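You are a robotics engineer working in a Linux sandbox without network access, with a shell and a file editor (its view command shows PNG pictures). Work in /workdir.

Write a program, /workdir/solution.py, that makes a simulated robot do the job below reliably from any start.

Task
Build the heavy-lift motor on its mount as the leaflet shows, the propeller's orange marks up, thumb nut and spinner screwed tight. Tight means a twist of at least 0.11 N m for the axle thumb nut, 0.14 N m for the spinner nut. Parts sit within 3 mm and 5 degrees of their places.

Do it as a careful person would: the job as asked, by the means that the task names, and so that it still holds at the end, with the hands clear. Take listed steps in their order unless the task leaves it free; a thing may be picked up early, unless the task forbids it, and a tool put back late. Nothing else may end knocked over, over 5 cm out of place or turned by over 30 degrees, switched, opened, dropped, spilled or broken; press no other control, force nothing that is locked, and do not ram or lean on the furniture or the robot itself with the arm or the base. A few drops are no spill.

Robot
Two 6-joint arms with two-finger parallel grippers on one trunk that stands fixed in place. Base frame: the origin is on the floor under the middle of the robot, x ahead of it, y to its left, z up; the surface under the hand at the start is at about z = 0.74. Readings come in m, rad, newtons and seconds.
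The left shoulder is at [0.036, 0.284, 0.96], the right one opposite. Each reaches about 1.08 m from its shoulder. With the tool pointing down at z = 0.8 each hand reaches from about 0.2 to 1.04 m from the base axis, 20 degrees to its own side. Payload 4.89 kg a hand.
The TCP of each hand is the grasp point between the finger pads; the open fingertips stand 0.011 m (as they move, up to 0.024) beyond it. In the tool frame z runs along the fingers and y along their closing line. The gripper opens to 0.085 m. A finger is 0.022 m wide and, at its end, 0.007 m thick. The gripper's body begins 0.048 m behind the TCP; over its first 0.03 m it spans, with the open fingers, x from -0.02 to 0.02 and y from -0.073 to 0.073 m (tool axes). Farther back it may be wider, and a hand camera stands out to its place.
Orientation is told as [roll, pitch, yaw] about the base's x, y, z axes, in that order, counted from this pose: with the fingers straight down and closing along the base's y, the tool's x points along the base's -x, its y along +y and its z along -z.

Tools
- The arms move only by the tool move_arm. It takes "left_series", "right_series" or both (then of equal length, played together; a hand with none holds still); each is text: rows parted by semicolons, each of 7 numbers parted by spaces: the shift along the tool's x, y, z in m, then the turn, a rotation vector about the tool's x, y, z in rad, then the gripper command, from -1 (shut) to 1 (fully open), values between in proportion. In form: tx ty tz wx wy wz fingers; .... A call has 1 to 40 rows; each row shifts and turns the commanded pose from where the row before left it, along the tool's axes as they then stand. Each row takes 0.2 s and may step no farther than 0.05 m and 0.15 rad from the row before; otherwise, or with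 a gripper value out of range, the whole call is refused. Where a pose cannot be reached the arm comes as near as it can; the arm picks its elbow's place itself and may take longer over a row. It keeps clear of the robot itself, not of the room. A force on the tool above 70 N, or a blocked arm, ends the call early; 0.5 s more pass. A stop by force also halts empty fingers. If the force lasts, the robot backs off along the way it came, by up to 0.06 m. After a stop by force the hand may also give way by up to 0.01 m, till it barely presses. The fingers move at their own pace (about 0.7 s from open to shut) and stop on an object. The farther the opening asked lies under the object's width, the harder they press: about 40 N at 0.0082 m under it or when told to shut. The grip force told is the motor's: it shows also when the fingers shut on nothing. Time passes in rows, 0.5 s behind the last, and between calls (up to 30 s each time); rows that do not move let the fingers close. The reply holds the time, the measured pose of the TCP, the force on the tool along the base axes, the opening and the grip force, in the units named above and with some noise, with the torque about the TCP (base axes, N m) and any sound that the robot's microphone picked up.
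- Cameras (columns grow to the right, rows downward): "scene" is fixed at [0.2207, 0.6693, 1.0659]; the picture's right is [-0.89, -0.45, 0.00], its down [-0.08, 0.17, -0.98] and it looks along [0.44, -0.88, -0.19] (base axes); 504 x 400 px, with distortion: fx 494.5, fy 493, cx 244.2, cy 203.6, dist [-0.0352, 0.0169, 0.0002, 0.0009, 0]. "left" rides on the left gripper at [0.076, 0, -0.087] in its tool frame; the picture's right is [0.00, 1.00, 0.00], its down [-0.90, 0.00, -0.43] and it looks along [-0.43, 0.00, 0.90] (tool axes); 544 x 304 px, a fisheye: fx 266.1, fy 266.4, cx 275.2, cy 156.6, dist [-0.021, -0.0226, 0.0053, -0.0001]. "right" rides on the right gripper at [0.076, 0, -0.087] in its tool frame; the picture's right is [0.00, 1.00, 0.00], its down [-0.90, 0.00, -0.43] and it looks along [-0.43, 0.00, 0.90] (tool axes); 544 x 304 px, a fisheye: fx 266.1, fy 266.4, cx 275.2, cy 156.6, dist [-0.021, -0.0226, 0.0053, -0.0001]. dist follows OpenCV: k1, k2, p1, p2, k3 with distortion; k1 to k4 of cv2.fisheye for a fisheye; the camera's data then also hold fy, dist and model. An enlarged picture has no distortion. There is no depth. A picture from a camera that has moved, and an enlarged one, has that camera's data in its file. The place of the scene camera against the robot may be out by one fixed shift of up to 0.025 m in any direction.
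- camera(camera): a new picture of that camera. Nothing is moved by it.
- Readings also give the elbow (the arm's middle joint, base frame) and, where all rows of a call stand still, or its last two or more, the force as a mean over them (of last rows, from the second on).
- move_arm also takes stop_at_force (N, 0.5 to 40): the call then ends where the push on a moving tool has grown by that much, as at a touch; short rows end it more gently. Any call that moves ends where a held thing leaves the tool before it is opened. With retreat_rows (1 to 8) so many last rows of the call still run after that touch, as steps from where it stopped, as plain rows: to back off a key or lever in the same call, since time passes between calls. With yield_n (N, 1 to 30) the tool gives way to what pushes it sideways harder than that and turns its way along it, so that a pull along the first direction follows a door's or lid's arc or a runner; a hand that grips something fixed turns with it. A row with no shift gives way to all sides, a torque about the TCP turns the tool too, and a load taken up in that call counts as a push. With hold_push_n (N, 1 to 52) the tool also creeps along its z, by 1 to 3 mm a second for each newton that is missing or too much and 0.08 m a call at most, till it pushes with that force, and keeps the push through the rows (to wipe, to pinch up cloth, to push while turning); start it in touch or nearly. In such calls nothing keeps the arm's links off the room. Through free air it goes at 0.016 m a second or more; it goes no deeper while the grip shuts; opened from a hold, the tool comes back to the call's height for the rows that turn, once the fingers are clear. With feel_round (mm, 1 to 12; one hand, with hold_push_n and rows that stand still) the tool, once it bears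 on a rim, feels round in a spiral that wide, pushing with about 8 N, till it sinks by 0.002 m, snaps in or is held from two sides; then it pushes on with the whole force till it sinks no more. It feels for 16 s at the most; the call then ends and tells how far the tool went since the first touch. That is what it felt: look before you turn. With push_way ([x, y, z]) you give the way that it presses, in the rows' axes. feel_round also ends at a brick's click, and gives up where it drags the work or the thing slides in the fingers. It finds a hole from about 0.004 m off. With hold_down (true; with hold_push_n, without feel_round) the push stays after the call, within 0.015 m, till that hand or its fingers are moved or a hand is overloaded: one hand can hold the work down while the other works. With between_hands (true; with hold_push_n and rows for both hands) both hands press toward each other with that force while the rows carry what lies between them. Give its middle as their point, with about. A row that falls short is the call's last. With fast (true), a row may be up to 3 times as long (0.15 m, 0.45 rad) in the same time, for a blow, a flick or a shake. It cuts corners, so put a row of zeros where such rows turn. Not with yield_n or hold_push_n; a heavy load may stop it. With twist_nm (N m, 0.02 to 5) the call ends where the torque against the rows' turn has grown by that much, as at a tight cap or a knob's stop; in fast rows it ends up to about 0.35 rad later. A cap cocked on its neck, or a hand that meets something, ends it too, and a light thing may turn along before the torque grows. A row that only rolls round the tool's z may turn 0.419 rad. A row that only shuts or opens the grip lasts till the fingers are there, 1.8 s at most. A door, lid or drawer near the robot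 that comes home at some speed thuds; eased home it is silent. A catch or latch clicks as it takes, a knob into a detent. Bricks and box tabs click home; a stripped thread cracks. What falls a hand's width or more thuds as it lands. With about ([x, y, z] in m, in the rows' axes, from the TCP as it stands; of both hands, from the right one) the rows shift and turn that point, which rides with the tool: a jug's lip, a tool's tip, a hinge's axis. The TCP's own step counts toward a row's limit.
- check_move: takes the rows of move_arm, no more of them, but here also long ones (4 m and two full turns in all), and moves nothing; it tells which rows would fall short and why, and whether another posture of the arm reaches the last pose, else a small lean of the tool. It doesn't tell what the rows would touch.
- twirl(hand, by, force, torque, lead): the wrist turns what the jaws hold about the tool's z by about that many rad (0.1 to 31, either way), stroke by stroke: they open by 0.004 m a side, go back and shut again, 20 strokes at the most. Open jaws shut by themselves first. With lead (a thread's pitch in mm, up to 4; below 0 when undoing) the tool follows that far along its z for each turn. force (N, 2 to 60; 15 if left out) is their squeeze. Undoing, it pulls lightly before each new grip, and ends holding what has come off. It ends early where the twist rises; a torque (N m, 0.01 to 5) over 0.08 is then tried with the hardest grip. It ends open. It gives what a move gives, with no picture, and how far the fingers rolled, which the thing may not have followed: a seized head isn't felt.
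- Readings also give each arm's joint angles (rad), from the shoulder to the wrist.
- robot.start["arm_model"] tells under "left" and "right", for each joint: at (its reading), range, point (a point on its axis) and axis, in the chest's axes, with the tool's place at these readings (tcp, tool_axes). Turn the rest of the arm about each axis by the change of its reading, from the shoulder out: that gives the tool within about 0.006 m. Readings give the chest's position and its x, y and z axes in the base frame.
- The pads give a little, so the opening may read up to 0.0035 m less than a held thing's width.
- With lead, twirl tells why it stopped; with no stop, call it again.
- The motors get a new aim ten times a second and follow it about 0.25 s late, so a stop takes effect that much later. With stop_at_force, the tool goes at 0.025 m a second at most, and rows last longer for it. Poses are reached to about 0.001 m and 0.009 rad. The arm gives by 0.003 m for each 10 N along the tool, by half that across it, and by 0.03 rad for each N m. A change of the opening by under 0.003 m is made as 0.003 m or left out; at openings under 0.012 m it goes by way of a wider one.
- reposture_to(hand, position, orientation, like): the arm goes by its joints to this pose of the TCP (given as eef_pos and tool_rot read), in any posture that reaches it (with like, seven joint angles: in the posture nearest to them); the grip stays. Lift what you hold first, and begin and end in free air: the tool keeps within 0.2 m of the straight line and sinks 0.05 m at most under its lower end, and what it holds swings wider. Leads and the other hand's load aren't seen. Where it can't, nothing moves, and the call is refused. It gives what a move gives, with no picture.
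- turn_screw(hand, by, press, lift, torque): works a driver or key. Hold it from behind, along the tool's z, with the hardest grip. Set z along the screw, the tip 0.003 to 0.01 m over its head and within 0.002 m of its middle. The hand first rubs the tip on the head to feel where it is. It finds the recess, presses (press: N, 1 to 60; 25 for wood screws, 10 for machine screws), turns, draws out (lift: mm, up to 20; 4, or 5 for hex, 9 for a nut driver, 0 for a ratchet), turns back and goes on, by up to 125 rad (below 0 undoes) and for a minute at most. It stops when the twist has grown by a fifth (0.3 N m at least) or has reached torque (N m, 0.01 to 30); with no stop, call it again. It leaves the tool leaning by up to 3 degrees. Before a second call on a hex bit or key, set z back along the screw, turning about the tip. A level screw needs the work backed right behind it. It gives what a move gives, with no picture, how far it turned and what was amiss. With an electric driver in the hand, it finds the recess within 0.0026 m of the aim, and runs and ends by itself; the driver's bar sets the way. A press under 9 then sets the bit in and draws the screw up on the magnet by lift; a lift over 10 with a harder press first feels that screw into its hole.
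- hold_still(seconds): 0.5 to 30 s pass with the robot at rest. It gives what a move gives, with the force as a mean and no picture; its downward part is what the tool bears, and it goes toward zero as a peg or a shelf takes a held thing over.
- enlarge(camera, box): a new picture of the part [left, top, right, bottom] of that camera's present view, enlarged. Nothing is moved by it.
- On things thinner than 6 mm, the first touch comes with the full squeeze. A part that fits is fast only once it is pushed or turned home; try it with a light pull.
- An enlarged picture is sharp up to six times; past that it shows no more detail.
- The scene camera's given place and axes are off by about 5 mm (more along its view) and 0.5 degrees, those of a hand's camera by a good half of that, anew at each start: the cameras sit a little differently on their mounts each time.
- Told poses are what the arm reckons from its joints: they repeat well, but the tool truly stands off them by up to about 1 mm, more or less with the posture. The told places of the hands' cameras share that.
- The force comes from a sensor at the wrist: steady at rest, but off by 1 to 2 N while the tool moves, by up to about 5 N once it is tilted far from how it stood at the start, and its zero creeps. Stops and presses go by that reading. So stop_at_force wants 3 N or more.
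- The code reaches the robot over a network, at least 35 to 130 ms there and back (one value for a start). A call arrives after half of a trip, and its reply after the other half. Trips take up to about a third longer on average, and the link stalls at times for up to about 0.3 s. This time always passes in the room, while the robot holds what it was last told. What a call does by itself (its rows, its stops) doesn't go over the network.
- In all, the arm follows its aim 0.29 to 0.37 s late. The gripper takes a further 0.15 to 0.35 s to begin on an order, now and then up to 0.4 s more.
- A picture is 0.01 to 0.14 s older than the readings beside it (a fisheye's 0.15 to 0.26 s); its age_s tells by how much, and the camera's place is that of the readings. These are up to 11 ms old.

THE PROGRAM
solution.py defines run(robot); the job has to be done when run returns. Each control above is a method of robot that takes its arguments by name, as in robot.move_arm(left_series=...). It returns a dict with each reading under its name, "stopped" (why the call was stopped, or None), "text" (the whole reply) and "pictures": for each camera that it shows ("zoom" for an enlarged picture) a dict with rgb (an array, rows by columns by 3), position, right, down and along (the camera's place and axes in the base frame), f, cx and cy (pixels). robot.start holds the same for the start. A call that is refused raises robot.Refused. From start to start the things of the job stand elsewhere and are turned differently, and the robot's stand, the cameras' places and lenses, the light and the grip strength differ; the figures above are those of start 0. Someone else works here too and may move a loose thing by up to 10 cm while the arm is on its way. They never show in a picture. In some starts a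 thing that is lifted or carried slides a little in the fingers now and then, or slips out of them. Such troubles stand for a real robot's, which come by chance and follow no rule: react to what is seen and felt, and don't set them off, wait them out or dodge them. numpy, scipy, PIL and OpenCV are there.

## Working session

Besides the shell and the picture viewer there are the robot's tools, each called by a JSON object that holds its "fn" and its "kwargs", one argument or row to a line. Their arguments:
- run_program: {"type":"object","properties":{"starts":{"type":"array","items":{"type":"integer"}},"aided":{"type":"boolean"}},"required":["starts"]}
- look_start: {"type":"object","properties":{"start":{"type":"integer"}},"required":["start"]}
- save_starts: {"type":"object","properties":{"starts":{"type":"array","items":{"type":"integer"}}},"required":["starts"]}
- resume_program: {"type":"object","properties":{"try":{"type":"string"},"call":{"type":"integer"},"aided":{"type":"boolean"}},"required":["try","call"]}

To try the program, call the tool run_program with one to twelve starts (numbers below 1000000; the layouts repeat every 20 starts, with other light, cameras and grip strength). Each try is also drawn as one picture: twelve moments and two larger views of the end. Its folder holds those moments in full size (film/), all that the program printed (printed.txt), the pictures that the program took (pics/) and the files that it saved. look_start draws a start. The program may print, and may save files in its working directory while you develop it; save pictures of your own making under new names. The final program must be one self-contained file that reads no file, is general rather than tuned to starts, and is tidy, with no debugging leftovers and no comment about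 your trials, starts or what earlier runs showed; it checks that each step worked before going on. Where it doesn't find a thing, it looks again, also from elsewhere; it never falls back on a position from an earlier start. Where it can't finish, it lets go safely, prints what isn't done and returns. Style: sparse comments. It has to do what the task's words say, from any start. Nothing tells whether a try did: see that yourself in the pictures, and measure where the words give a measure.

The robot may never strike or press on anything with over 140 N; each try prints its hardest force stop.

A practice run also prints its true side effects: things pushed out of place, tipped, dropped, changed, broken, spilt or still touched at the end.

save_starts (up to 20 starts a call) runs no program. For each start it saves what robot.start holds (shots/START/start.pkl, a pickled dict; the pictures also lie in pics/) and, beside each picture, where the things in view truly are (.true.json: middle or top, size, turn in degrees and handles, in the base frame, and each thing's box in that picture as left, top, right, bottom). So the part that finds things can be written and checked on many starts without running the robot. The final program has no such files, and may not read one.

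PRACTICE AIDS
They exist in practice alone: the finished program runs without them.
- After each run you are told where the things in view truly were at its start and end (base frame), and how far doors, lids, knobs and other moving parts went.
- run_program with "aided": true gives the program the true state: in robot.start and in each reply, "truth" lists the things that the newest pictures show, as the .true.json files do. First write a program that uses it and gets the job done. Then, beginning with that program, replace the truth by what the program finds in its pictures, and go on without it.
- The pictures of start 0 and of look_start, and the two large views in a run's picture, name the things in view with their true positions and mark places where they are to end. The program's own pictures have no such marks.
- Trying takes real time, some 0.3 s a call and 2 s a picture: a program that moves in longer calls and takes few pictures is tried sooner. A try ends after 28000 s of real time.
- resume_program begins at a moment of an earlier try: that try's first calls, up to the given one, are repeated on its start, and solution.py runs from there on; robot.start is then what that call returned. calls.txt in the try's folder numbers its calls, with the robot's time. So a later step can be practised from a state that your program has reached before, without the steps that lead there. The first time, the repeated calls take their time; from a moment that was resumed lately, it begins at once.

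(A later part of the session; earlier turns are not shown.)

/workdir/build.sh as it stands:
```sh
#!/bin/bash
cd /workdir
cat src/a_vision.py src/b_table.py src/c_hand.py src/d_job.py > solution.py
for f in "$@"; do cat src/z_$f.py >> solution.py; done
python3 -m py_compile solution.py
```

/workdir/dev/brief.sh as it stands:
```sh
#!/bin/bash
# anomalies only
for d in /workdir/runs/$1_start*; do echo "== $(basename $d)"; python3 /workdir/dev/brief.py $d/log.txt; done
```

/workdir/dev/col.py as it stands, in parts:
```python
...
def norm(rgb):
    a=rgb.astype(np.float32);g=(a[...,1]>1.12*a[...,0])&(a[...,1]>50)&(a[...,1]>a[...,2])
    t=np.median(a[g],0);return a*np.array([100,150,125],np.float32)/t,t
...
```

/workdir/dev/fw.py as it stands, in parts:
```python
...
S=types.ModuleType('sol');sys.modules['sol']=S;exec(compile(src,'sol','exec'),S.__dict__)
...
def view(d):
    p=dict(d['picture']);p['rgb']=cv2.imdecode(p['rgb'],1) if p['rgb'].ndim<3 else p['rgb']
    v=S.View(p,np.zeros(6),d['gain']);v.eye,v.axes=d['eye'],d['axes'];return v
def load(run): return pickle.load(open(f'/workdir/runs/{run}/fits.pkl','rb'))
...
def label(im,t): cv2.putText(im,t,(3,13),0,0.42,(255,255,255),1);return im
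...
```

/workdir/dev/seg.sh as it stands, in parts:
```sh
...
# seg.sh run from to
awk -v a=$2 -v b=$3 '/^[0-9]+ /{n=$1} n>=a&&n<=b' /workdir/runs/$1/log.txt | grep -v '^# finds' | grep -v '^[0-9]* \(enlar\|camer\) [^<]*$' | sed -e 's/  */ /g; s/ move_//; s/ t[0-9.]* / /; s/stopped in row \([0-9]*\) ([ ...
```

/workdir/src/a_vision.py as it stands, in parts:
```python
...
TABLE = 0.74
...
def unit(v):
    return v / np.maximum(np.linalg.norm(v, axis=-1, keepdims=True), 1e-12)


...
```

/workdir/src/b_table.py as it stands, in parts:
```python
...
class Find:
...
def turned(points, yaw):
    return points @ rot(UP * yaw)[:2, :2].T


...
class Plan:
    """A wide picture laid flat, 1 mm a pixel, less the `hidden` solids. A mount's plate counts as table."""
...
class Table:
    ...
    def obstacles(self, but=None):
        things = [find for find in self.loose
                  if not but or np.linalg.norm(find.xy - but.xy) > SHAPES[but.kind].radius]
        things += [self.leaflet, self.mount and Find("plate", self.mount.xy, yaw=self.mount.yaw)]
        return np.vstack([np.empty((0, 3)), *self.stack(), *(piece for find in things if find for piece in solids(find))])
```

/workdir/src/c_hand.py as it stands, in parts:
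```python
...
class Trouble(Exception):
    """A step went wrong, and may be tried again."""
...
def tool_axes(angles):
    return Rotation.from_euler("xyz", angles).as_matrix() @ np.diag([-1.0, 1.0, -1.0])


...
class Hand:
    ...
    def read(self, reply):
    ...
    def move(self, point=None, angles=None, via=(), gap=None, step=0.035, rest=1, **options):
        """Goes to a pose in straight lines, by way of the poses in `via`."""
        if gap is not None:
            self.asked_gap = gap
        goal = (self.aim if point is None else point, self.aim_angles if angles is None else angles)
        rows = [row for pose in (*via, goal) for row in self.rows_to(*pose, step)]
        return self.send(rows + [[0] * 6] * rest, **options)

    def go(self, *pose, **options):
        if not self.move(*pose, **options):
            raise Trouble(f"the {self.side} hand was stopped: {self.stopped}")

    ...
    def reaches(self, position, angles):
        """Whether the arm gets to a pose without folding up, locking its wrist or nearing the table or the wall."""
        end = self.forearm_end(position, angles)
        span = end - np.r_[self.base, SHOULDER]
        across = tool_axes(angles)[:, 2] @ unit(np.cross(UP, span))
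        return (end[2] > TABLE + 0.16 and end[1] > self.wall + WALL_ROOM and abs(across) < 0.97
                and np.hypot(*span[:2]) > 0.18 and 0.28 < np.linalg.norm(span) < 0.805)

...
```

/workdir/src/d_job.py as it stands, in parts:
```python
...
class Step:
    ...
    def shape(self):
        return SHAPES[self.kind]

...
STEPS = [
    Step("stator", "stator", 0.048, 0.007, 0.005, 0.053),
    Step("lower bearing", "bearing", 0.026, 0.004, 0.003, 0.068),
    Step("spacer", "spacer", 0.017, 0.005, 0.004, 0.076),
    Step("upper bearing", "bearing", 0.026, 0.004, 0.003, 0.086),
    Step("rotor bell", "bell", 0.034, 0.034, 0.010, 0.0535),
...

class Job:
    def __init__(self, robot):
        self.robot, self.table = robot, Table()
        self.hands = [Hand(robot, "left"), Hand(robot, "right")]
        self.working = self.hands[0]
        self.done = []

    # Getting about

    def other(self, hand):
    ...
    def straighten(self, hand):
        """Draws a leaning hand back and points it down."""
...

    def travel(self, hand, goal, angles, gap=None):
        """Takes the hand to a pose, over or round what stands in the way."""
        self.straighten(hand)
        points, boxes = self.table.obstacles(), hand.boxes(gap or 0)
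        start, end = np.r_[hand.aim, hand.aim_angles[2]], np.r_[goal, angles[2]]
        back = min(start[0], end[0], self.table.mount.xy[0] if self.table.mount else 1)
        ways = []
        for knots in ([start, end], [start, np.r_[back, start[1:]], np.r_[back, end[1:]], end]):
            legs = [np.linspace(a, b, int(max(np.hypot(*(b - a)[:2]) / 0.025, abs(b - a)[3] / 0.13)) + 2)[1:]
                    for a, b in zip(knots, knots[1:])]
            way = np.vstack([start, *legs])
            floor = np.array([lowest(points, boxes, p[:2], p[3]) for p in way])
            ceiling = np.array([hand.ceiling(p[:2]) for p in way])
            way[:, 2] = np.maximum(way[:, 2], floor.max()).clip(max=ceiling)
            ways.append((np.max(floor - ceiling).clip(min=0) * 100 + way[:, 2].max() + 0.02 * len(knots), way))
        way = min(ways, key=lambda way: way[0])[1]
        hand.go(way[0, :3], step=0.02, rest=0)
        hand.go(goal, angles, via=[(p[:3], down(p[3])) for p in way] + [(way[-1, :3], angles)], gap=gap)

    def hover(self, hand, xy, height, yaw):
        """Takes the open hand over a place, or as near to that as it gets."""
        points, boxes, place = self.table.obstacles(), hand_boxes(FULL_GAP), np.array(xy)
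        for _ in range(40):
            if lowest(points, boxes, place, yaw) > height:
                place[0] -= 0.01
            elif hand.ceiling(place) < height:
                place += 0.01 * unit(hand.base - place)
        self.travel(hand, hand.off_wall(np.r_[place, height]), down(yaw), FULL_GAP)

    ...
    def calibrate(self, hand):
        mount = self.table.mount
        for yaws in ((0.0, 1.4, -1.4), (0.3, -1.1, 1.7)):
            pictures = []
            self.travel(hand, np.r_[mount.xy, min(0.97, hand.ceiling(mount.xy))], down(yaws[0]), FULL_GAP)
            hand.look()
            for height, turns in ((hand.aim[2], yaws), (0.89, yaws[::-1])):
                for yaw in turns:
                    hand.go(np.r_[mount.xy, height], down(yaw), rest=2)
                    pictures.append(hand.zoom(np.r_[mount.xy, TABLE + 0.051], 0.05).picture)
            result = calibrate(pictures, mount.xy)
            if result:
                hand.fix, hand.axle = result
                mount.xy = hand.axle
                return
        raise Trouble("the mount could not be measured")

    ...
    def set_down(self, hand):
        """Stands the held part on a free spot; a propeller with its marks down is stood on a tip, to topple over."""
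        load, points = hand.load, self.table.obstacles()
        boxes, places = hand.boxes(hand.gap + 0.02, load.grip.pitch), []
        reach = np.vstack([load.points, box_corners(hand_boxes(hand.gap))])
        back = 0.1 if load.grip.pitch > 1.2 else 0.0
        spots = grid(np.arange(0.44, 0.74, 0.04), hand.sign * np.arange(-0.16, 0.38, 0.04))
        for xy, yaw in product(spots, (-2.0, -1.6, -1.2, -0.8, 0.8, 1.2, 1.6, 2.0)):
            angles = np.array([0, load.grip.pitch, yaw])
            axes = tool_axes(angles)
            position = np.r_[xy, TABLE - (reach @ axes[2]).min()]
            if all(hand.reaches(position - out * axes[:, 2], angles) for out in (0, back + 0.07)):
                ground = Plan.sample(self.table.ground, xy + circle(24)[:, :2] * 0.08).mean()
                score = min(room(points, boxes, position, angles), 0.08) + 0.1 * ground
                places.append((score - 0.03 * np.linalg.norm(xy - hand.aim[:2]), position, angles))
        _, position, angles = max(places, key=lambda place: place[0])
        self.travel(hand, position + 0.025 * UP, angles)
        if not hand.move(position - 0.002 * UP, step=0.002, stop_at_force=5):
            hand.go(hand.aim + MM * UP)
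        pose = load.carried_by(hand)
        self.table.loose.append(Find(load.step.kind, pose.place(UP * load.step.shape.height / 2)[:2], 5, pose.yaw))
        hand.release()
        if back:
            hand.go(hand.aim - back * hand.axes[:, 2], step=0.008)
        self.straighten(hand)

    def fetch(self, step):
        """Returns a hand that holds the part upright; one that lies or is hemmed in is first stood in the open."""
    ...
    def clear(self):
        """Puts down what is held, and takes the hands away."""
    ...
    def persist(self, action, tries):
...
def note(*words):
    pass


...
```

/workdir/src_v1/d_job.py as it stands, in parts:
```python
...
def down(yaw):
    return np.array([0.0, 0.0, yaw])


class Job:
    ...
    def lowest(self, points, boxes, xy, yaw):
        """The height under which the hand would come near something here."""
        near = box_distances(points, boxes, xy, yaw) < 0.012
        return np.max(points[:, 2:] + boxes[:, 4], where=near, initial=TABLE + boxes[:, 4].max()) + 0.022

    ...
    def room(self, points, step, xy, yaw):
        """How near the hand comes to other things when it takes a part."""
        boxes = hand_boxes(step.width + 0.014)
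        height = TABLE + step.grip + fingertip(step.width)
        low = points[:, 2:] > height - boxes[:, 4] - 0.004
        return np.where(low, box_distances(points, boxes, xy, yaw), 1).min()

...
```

View /workdir/runs/033_start88/film.png

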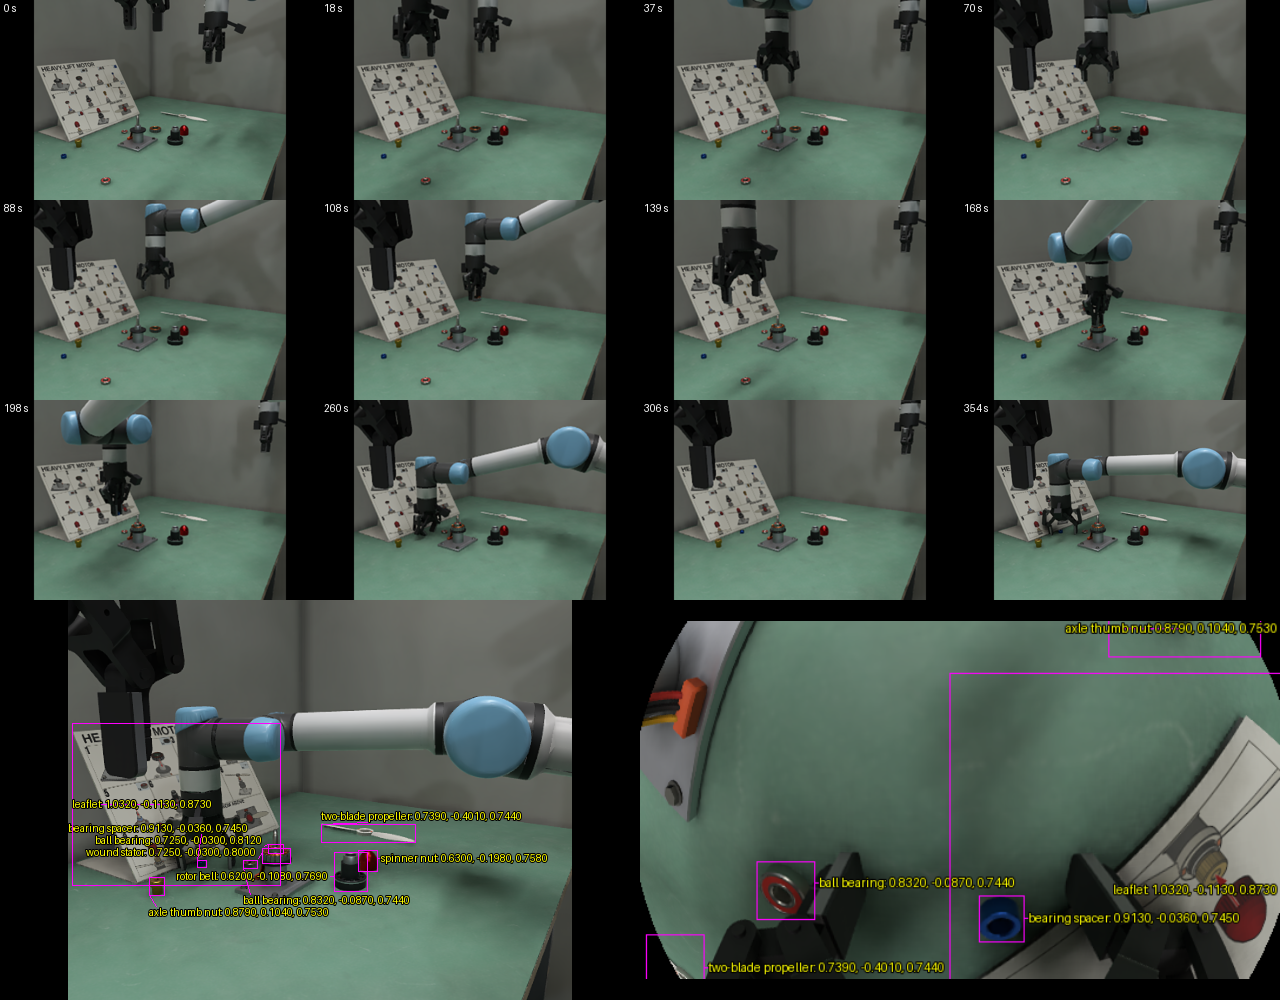

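```bash
cd /workdir && python3 - <<'E'
p='src/d_job.py';s=open(p).read()
old=s[s.index("    def travel(self"):s.index("    def hover(self")]
new='''    def travel(self, hand, goal, angles, gap=None):
        """Takes the hand to a pose; where that is too far out to come down on it, the hand feels its way there."""
        self.straighten(hand)
        points, boxes, stage = self.table.obstacles(), hand.boxes(gap or 0), np.array(goal)
        for count in range(30):
            floor = max(goal[2], lowest(points, boxes, stage[:2], angles[2]))
            if hand.ceiling(stage[:2]) >= floor:
                break
            stage = np.r_[stage[:2] + 0.01 * unit(hand.base - stage[:2]), floor]
        way = route(hand, points, boxes, stage, angles[2])
        hand.go(way[0, :3], step=0.02, rest=0)
        hand.go(stage, angles, via=[(p[:3], down(p[3])) for p in way] + [(way[-1, :3], angles)], gap=gap)
        if count:
            hand.way_out = [(stage, down(angles[2])), (stage, angles)]
            hand.go(goal, step=0.005, stop_at_force=6)
            hand.way_out.append((goal, angles))

'''
s=s.replace(old,new)
s=s.replace('''class Job:
''','''def route(hand, points, boxes, goal, yaw):
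    """Rows of place and yaw for a hand that points down, over or round what stands in the way."""
    start, end = np.r_[hand.aim, hand.aim_angles[2]], np.r_[goal, yaw]
    ways = []
    for x in (None, min(start[0], end[0]), min(start[0], end[0], 0.62)):
        knots = [start, np.r_[x, start[1:]], np.r_[x, end[1:]], end] if x else [start, end]
        legs = [np.linspace(a, b, int(max(np.hypot(*(b - a)[:2]) / 0.025, abs(b - a)[3] / 0.13)) + 2)[1:]
                for a, b in zip(knots, knots[1:])]
        way = np.vstack([start, *legs])
        floor = np.array([lowest(points, boxes, p[:2], p[3]) for p in way])
        ceiling = np.array([hand.ceiling(p[:2]) for p in way]).clip(min=min(start[2], end[2]))
        way[:, 2] = np.maximum(way[:, 2], floor.max()).clip(max=ceiling)
        ways.append((np.max(floor - ceiling).clip(min=0) * 100 + way[:, 2].max() + 0.02 * len(knots), way))
    return min(ways, key=lambda way: way[0])[1]


class Job:
''')
s=s.replace("""            if all(hand.reaches(position - out * axes[:, 2], angles) for out in (0, back + 0.07)):
""","""            if hand.ceiling(xy) > 1 and all(hand.reaches(position - out * axes[:, 2], angles) for out in (0, back + 0.07)):
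""")
open(p,'w').write(s)
E
cat dev/t_reach.py | head -60
```

```text
from t_plan import *
import solution as S,time
class R: start=pickle.load(open('../shots/1/start.pkl','rb'))
H=[Hand(R,'left'),Hand(R,'right')];rng=np.random.default_rng(0);M=load('mounts.pkl')
for n in range(20):
    for h in H: h.wall=M[n][1]-0.68
    bad=[]
    for kind,xy,yaw in [t[:3] for t in truth(n) if t[0] in SHAPES]:
        step=[s for s in STEPS if s.kind==kind][0]
        for k,d in enumerate([(0,0),(0,-0.1),(0.07,0.07*np.sign(xy[1])),(0.1,0),(-0.1,0)]):
            p=np.r_[np.array(xy[:2])+d,0.74+step.hang];ok=any(h.reaches(p,down(0)) and h.reaches(p+0.06*UP,down(0)) for h in H)
            if not ok:
                g=[g for h in H for g in grips(h,step,Pose(np.r_[p[:2],0.74],rot(UP*np.radians(yaw))),np.zeros((0,3)),[])]
                bad.append(f'{kind}{k}{p[:2].round(2)}:{len(g)}')
    if bad: print(n,bad)
for h in H:
    h.wall=-0.61
    for pitch,z,back in ((0,0.765,0),(-0.65,0.765,0),(1.1,0.762,0),(1.5,0.85,0.1)):
        c=0
        for xy,yaw in product(grid(np.arange(0.44,0.74,0.04),h.sign*np.arange(-0.16,0.38,0.04)),(-2.0,-1.6,-1.2,-0.8,0.8,1.2,1.6,2.0)):
            a=np.array([0,pitch,yaw]);c+=all(h.reaches(np.r_[xy,z]-o*tool_axes(a)[:,2],a) for o in (0,back+0.07))
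        print(h.side,pitch,c,end='; ')
print(H[1].off_wall([0.42,-0.53,1.06]))
```

```bash
cd /workdir && python3 - <<'E'
p='src/d_job.py';s=open(p).read()
old=s[s.index("    def travel(self"):s.index("    def hover(self")]
new='''    def travel(self, hand, goal, angles, gap=None):
        """Takes the hand to a pose; where that is too far out to come down on it, the hand feels its way there."""
        self.straighten(hand)
        points, boxes = self.table.obstacles(), hand.boxes(gap or 0)
        stop = last_stop(hand, points, boxes, goal, angles[2])
        way = route(hand, points, boxes, stop, angles[2])
        hand.go(way[0, :3], step=0.02, rest=0)
        hand.go(stop, angles, via=[(p[:3], down(p[3])) for p in way] + [(way[-1, :3], angles)], gap=gap)
        if stop is not goal:
            hand.way_out = [(stop, down(angles[2])), (stop, angles)]
            hand.go(goal, step=0.005, stop_at_force=6)
            hand.way_out.append((goal, angles))

'''
s=s.replace(old,new)
s=s.replace('''def route(hand,''','''def last_stop(hand, points, boxes, goal, yaw):
    """The goal, or the nearest place to it that a hand that points down can come to from above."""
    for inward in np.arange(0, 0.4, 0.01):
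        xy = goal[:2] + inward * unit(hand.base - goal[:2])
        floor = max(goal[2], lowest(points, boxes, xy, yaw))
        if floor <= hand.ceiling(xy):
            return np.r_[xy, floor] if inward else goal
    raise Trouble(f"the {hand.side} hand has no way to its goal")


def route(hand,''')
s=s.replace("""            if hand.ceiling(xy) > 1 and all(hand.reaches(position - out * axes[:, 2], angles) for out in (0, back + 0.07)):
""","""            line = [position - out * axes[:, 2] for out in (0, back + 0.07)]
            if hand.ceiling(xy) > 1 and all(hand.reaches(place, angles) for place in line):
""")
open(p,'w').write(s)
E
cat > src/z_far.py <<'E'


# practice only: leaves parts at the foot of the leaflet and takes them up again
def _put_far(self, hand, step, rng):
    sheet = self.table.leaflet
    for _ in range(50):
        xy = sheet.xy + turned(np.array([-step.shape.radius - rng.uniform(0.012, 0.03), rng.uniform(-0.17, 0.17)]), sheet.yaw)
        angles = np.array([0, rng.uniform(-0.5, -0.2), np.arctan2(*(xy - hand.base)[::-1]) + rng.uniform(-0.4, 0.4)])
        goal = np.r_[xy, TABLE + 0.012 + 0.4 * step.shape.radius] - step.hang * tool_axes(angles)[:, 2]
        if hand.reaches(goal, angles) and room(self.table.obstacles(), hand.boxes(hand.gap + 0.02), goal, angles) > 0.004:
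            break
    else:
        return note("NOFAR", step.name)
    self.travel(hand, goal, angles)
    hand.move(gap=hand.gap + 0.02, rest=5)
    note("INJECT", step.name, xy)


def _far(self):
    rng = np.random.default_rng(int(self.robot.start["pictures"]["left"]["rgb"].sum()))
    self.persist(self.prepare, 3)
    for index in (2, 1, 5, 7, 4, 0):
        step = STEPS[index]
        try:
            self.clear()
            self.persist(lambda _: _put_far(self, self.fetch(step), step, rng), 3)
            self.clear()
            self.persist(lambda _: self.fetch(step), 4)
        except Exception as e:
            note("FAILED", step.name, repr(e))
            print("FAILED", step.name, repr(e)[-50:])


Job.do_all = _far
E
./build.sh dbg far
```

```text
(no output)
```

{"fn": "run_program", "kwargs": {
  "starts": [8,17,4,6,13],
  "aided": true
}}

```text
start 8: the program ran to its end; ended at 803 s after 373 calls; force stops 0; side effects: none; picture: runs/034_start8/film.png
truly, at the start (base frame, m): wound stator middle [0.742, -0.167, 0.747], turned 34.0 degrees; ball bearing middle [0.643, 0.218, 0.744], turned -18.0 degrees; bearing spacer middle [0.851, 0.186, 0.745], turned -5.0 degrees; ball bearing middle [0.833, -0.086, 0.744], turned -92.0 degrees; rotor bell middle [0.62, -0.108, 0.769], turned 170.0 degrees; two-blade propeller middle [0.739, -0.401, 0.744], turned 179.0 degrees; axle thumb nut middle [0.879, 0.104, 0.753], turned -169.0 degrees; spinner nut middle [0.63, -0.198, 0.758], turned 71.0 degrees
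truly, at the end (base frame, m): wound stator middle [0.44, 0.161, 0.747], turned 26.0 degrees; ball bearing middle [0.72, 0.161, 0.744], turned -132.0 degrees; bearing spacer middle [0.522, 0.082, 0.745], turned 171.0 degrees; ball bearing middle [0.521, -0.28, 0.744], turned 171.0 degrees; rotor bell middle [0.599, -0.161, 0.769], turned -130.0 degrees; two-blade propeller middle [0.739, -0.401, 0.744], turned 179.0 degrees; axle thumb nut middle [0.441, -0.079, 0.753], turned -71.0 degrees; spinner nut middle [0.68, -0.28, 0.758], turned 44.0 degrees
The motor is built.

start 17: the program ran to its end; ended at 754 s after 366 calls; force stops 0; side effects: none; picture: runs/034_start17/film.png
truly, at the start (base frame, m): wound stator middle [0.828, -0.186, 0.747], turned 20.0 degrees; ball bearing middle [0.821, 0.199, 0.744], turned -56.0 degrees; bearing spacer middle [0.711, 0.055, 0.745], turned 45.0 degrees; ball bearing middle [0.571, -0.064, 0.744], turned -49.0 degrees; rotor bell middle [0.745, -0.283, 0.769], turned 85.0 degrees; two-blade propeller middle [0.724, -0.466, 0.744], turned 163.0 degrees; axle thumb nut middle [0.667, 0.07, 0.753], turned 37.0 degrees; spinner nut middle [0.697, -0.172, 0.758], turned -145.0 degrees
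truly, at the end (base frame, m): wound stator middle [0.721, 0.2, 0.747], turned -176.0 degrees; ball bearing middle [0.902, -0.083, 0.744], turned -62.0 degrees; bearing spacer middle [0.56, -0.2, 0.745], turned -166.0 degrees; ball bearing middle [0.563, -0.066, 0.744], turned -66.0 degrees; rotor bell middle [0.719, -0.28, 0.769], turned 40.0 degrees; two-blade propeller middle [0.724, -0.466, 0.744], turned 163.0 degrees; axle thumb nut middle [0.667, 0.07, 0.753], turned 37.0 degrees; spinner nut middle [0.52, 0.08, 0.758], turned 59.0 degrees
FAILED thumb nut tool; the commanded pose is now the measured one')
The motor is built.

start 4: the program ran to its end; ended at 753 s after 352 calls; force stops 0; side effects: none; picture: runs/034_start4/film.png
truly, at the start (base frame, m): wound stator middle [0.676, 0.135, 0.747], turned 155.0 degrees; ball bearing middle [0.604, 0.164, 0.744], turned -51.0 degrees; bearing spacer middle [0.755, -0.019, 0.745], turned 59.0 degrees; ball bearing middle [0.572, 0.109, 0.744], turned 144.0 degrees; rotor bell middle [0.628, -0.096, 0.769], turned 46.0 degrees; two-blade propeller middle [0.818, -0.026, 0.744], turned -90.0 degrees; axle thumb nut middle [0.603, 0.035, 0.753], turned 20.0 degrees; spinner nut middle [0.752, -0.084, 0.758], turned -104.0 degrees
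truly, at the end (base frame, m): wound stator middle [0.72, -0.36, 0.747], turned 122.0 degrees; ball bearing middle [0.719, 0.28, 0.744], turned 171.0 degrees; bearing spacer middle [0.72, -0.24, 0.745], turned -40.0 degrees; ball bearing middle [0.572, 0.109, 0.744], turned 144.0 degrees; rotor bell middle [0.855, 0.192, 0.769], turned 66.0 degrees; two-blade propeller middle [0.811, -0.026, 0.744], turned -94.0 degrees; axle thumb nut middle [0.561, -0.239, 0.753], turned -28.0 degrees; spinner nut middle [0.64, 0.359, 0.758], turned -117.0 degrees
FAILED rotor bell DeadEnd('the rotor bell was not found')
The motor is built.

start 6: the program ran to its end; ended at 616 s after 299 calls; force stops 0; side effects: none; picture: runs/034_start6/film.png
truly, at the start (base frame, m): wound stator middle [0.76, 0.292, 0.747], turned -20.0 degrees; ball bearing middle [0.696, 0.215, 0.744], turned -124.0 degrees; bearing spacer middle [0.636, -0.123, 0.745], turned 14.0 degrees; ball bearing middle [0.572, 0.047, 0.744], turned -110.0 degrees; rotor bell middle [0.424, -0.24, 0.769], turned 12.0 degrees; two-blade propeller middle [0.791, -0.271, 0.744], turned 87.0 degrees; axle thumb nut middle [0.73, 0.053, 0.753], turned 88.0 degrees; spinner nut middle [0.693, -0.32, 0.758], turned 9.0 degrees
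truly, at the end (base frame, m): 
FAILED stator tool; the commanded pose is now the measured one')
The motor is built.

start 13: the program ran to its end; ended at 867 s after 394 calls; force stops 0; side effects: none; picture: runs/034_start13/film.png
truly, at the start (base frame, m): wound stator middle [0.543, -0.021, 0.747], turned 35.0 degrees; ball bearing middle [0.706, 0.087, 0.744], turned -160.0 degrees; bearing spacer middle [0.473, 0.031, 0.745], turned 3.0 degrees; ball bearing middle [0.632, 0.103, 0.744], turned 33.0 degrees; rotor bell middle [0.46, -0.199, 0.769], turned -101.0 degrees; two-blade propeller middle [0.657, -0.252, 0.744], turned -147.0 degrees; axle thumb nut middle [0.668, 0.164, 0.753], turned -170.0 degrees; spinner nut middle [0.784, -0.435, 0.758], turned -63.0 degrees
truly, at the end (base frame, m): wound stator middle [0.561, 0.04, 0.747], turned 0.0 degrees; ball bearing middle [0.706, 0.087, 0.744], turned -160.0 degrees; bearing spacer middle [0.48, 0.12, 0.745], turned 158.0 degrees; ball bearing middle [0.68, -0.361, 0.744], turned 55.0 degrees; rotor bell middle [0.44, -0.2, 0.769], turned 168.0 degrees; two-blade propeller middle [0.607, -0.265, 0.744], turned -144.0 degrees; axle thumb nut middle [0.6, 0.2, 0.753], turned -113.0 degrees; spinner nut middle [0.44, -0.08, 0.758], turned -146.0 degrees
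The motor is built.
```

```bash
cd /workdir; dev/brief.sh 034 | grep -v "set_down\|^ *[0-9]*: <" | sed 's/stopped in row//; s/the force on the tool changed.*/touch/' | cut -c1-130
```

```text
== 034_start13
 63: # INJECT spacer [ 0.8002 -0.2159]
 76: # pose spacer moved [-1.3 0.2] at [ 0.8069 -0.2162 0.7514] tilt 89.0 match 0.94
 76: # grip spacer 1.55 (True, ([ 0. , 0. , -0.26]), (-0.65), False, (31.9))
 124: # INJECT lower bearing [ 0.7882 -0.169 ]
 167: # INJECT thumb nut [ 0.7951 -0.2437]
 180: # pose nut moved [0.4 0.8] at [ 0.7926 -0.2395 0.749 ] tilt 80.0 match 0.87
 180: # grip thumb nut 1.4 (True, ([0. , 0. , 0.33]), (-0.65), False, (31.1))
 198: # pose nut moved [1.3 1.2] at [0.5985 0.155 0.7497] tilt 80.9 match 0.95
 198: # grip thumb nut 1.41 (True, ([ 0. , -0.5 , 1.78]), (0.91), False, (10.7))
 239: # fit spinner grasp moved [-0.2 2. 0. ] at [ 0.7838 -0.4319 0.74 ] tilt 0.0 match 0.41
 242: # INJECT spinner [ 0.7762 -0.1067]
 287: # INJECT rotor bell [ 0.79 -0.2607]
 298: # pose bell moved [15.7 10.1] at [0.8941 0.5928 0.7674] tilt 108.0 match 0.36
 298: # grip rotor bell None None
 304: # pose bell moved [5.4 9.2] at [0.8838 0.5909 0.765 ] tilt 113.8 match 0.39
 304: # grip rotor bell None None
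 310: # pose bell moved [16.1 8.2] at [0.8928 0.589 0.7663] tilt 117.3 match 0.21
 310: # grip rotor bell None None
 369: # INJECT stator [ 0.7878 -0.2573]
== 034_start17
 63: # INJECT spacer [ 0.8984 -0.138 ]
 77: # grip spacer 0.0 (True, ([0., 0., 0.]), (0.0), False, (11.6))
 128: # INJECT lower bearing [ 0.9005 -0.0836]
 150: # FAILED thumb nut Trouble('the right hand was stopped:  7 (right hand): the held thing left the tool; the commanded pose is
 169: # INJECT spinner [ 0.8965 -0.0689]
 180: # pose spinner moved [-0.9 4.7] at [ 0.8984 -0.0726 0.746 ] tilt 19.1 match 0.73
 180: # grip spinner 0.33 (True, ([ 0. , 0. , -1.3]), (0.33), False, (15.0))
 232: # INJECT rotor bell [ 0.8903 -0.0405]
 253: # grip rotor bell 0.0 (True, ([ 0. , -0.25, 0. ]), (-0.25), False, (8.6))
 300: 300 move_ r <lambda>>_put_far t617.8 [0.8678,-0.1141,0.7935] [-0.005,0.002,0.345] gap 0.0449 0.0 STOP  5 (right hand): DROP
 320: # INJECT stator [0.8836 0.0257]
 333: # grip stator 0.0 (True, ([ 0., 0., -0.]), (0.0), False, (9.5))
== 034_start4
 62: # INJECT spacer [ 0.8624 -0.0973]
 104: # INJECT lower bearing [0.8565 0.1858]
 145: # INJECT thumb nut [ 0.8594 -0.0574]
 158: # pose nut moved [-1.7 0.5] at [ 0.8626 -0.058 0.7453] tilt 45.0 match 0.87
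 158: # grip thumb nut 0.79 (True, ([0. , 0.25, 3.2 ]), (1.04), False, (14.0))
 204: # INJECT spinner [0.8519 0.1365]
 247: # INJECT rotor bell [0.8301 0.1831]
 290: # FAILED rotor bell DeadEnd('the rotor bell was not found')
 308: # INJECT stator [ 0.8421 -0.0637]
 321: # pose stator moved [ 0.3 -0. ] at [ 0.8352 -0.0636 0.7435] tilt 9.4 match 0.94
 321: # grip stator 0.16 (True, ([ 0. , 0. , -0.16]), (-0.16), False, (17.0))
== 034_start6
 63: # INJECT spacer [0.8467 0.0447]
 77: # grip spacer 0.0 (True, ([0., 0., 0.]), (0.0), False, (13.7))
 121: 121 move_ l <lambda>>_put_far t225.1 [0.5716,0.0465,0.8596] [-0.002,-0.007,0.0] gap 0.0224 0.1 STOP  6 (left hand): DROP
 140: # INJECT lower bearing [ 0.833 -0.043]
 181: # INJECT thumb nut [ 0.8392 -0.0451]
 220: # INJECT spinner [ 0.8174 -0.2674]
 231: # pose spinner moved [2.9 1.2] at [ 0.8124 -0.2637 0.7469] tilt 15.5 match 0.73
 231: # grip spinner 0.27 (True, ([0. , 0. , 0.36]), (-0.27), False_, (13.3))
 277: # INJECT rotor bell [ 0.8079 -0.09 ]
 295: # FAILED stator Trouble('the right hand was stopped:  4 (right hand): the held thing left the tool; the commanded pose is no
== 034_start8
 64: # INJECT spacer [ 0.9046 -0.0449]
 77: # pose spacer moved [-0.7 1. ] at [ 0.9131 -0.0431 0.7473] tilt 91.1 match 1.00
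 77: # grip spacer 1.59 (True, ([0. , 0.25, 3.1 ]), (1.1), False, (36.7))
 128: 128 move_ l <lambda>>_put_far t261.3 [0.8237,-0.0649,0.7932] [-0.002,-0.335,-0.333] gap 0.0252 17.0 STOP  5 (left hand): tou
 128: # TROUBLE the left hand was stopped:  5 (left hand): touch
 152: # INJECT lower bearing [ 0.9039 -0.2152]
 193: # INJECT thumb nut [ 0.9043 -0.0345]
 206: # pose nut moved [0.6 0.2] at [ 0.9024 -0.0245 0.7482] tilt 81.7 match 0.83
 206: # grip thumb nut 1.43 (True, ([ 0. , 0.25, -2.46]), (1.1), False, (54.3))
 262: # INJECT spinner [ 0.8873 -0.1218]
 305: # INJECT rotor bell [ 0.8741 -0.1147]
 345: # INJECT stator [ 0.8873 -0.0879]
```

```bash
cd /workdir && cat > dev/t_bell.py <<'E'
import sys,pickle; sys.path.insert(0,'/workdir/dev')
from fw import *
def cues(p):
    keep={};o=S.Plan.turned_parts
    def tp(self,*a): keep['c']=a;return o(self,*a)
    S.Plan.turned_parts=tp
    pl=S.Plan(view(p),p['hidden'],p['mount'] and S.Find('mount',p['mount'][0],yaw=p['mount'][1]));S.Plan.turned_parts=o
    return pl,*keep['c']
if __name__=='__main__':
  ims=[]
  for run,ns,xy in (('034_start4',(245,275),(0.85,0.19)),('034_start13',(285,325),(0.79,-0.26)),('034_start6',(0,14),(0.424,-0.24))):
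    for p in [p for p in pickle.load(open(f'/workdir/runs/{run}/plans.pkl','rb')) if ns[0]<p['n']<ns[1]]:
        pl,red,yellow,light,blue=cues(p)
        c=((np.array(xy)-S.Plan.CORNER)*1000).astype(int);b=np.s_[c[0]-70:c[0]+130,c[1]-100:c[1]+100]
        if pl.seen[c[0],c[1]]:
            l=(light[b]*120).clip(0,255);im=np.dstack([l*pl.seen[b],np.where(pl.bare[b],l*1.3,l),l+90*(light[b]<0.55)]).clip(0,255).astype(np.uint8)
            ims.append(label(im,run[9:]+':'+str(p['n'])+(' FOUND' if any(f.kind=='bell' and np.linalg.norm(f.xy-xy)<0.03 for f in pl.finds) else '')))
  sheet(ims[:24],'/workdir/dev/out.png',6)
E
python3 dev/t_bell.py
```

```text
(no output)
```

View /workdir/dev/out.png

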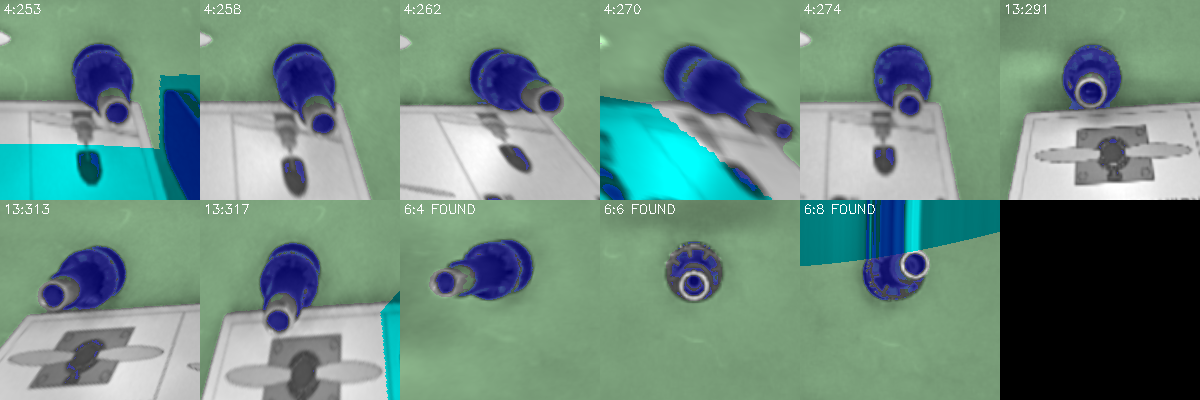

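```bash
cd /workdir; wc -l src/*.py; cat build.sh
```

```text
v2 written (untested) 12:29; dbg stores fits.pkl (views jpg) and plans.pkl
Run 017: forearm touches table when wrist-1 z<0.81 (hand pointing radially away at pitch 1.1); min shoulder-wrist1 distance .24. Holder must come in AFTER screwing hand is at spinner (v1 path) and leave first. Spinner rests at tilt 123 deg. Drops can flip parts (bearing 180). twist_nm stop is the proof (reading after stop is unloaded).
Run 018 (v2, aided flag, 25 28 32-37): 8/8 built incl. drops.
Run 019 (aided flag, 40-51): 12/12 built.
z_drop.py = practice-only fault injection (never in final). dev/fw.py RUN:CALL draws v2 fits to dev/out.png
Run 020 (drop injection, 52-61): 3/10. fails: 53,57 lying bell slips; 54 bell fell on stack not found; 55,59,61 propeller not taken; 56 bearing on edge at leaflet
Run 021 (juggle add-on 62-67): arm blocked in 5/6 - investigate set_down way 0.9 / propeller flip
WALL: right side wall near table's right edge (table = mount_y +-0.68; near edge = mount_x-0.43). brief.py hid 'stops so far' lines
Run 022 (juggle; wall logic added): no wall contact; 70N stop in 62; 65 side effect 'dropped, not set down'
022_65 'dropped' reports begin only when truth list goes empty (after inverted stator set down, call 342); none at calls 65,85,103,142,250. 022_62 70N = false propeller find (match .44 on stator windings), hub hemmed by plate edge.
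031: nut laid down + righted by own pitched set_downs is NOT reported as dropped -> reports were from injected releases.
Run 032 (76-86,95 aided dbg): 10 built, 81 & 95 killed early ("did not end by itself") - programs run IN this 4GB sandbox; suspect OOM -> keep RSS small.
OOM confirmed (oom_kill 2); Plan slimmed to ~190MB peak (dev/t_mem.py)
Run 033 (drop inj., 81 87-95): 9/10; 88 spacer rolled to leaflet -> 11 force stops
Run 034 (z_far add-on: parts put at leaflet foot; last_stop/route added): no force stops; bell at leaflet not found in start4
  345 src/a_vision.py
  262 src/b_table.py
  210 src/c_hand.py
  546 src/d_job.py
  102 src/z_dbg.py
   25 src/z_drop.py
   34 src/z_far.py
   33 src/z_juggle.py
   13 src/z_neg.py
   11 src/z_survey.py
 1581 total
#!/bin/bash
cd /workdir
cat src/a_vision.py src/b_table.py src/c_hand.py src/d_job.py > solution.py
for f in "$@"; do cat src/z_$f.py >> solution.py; done
python3 -m py_compile solution.py
```

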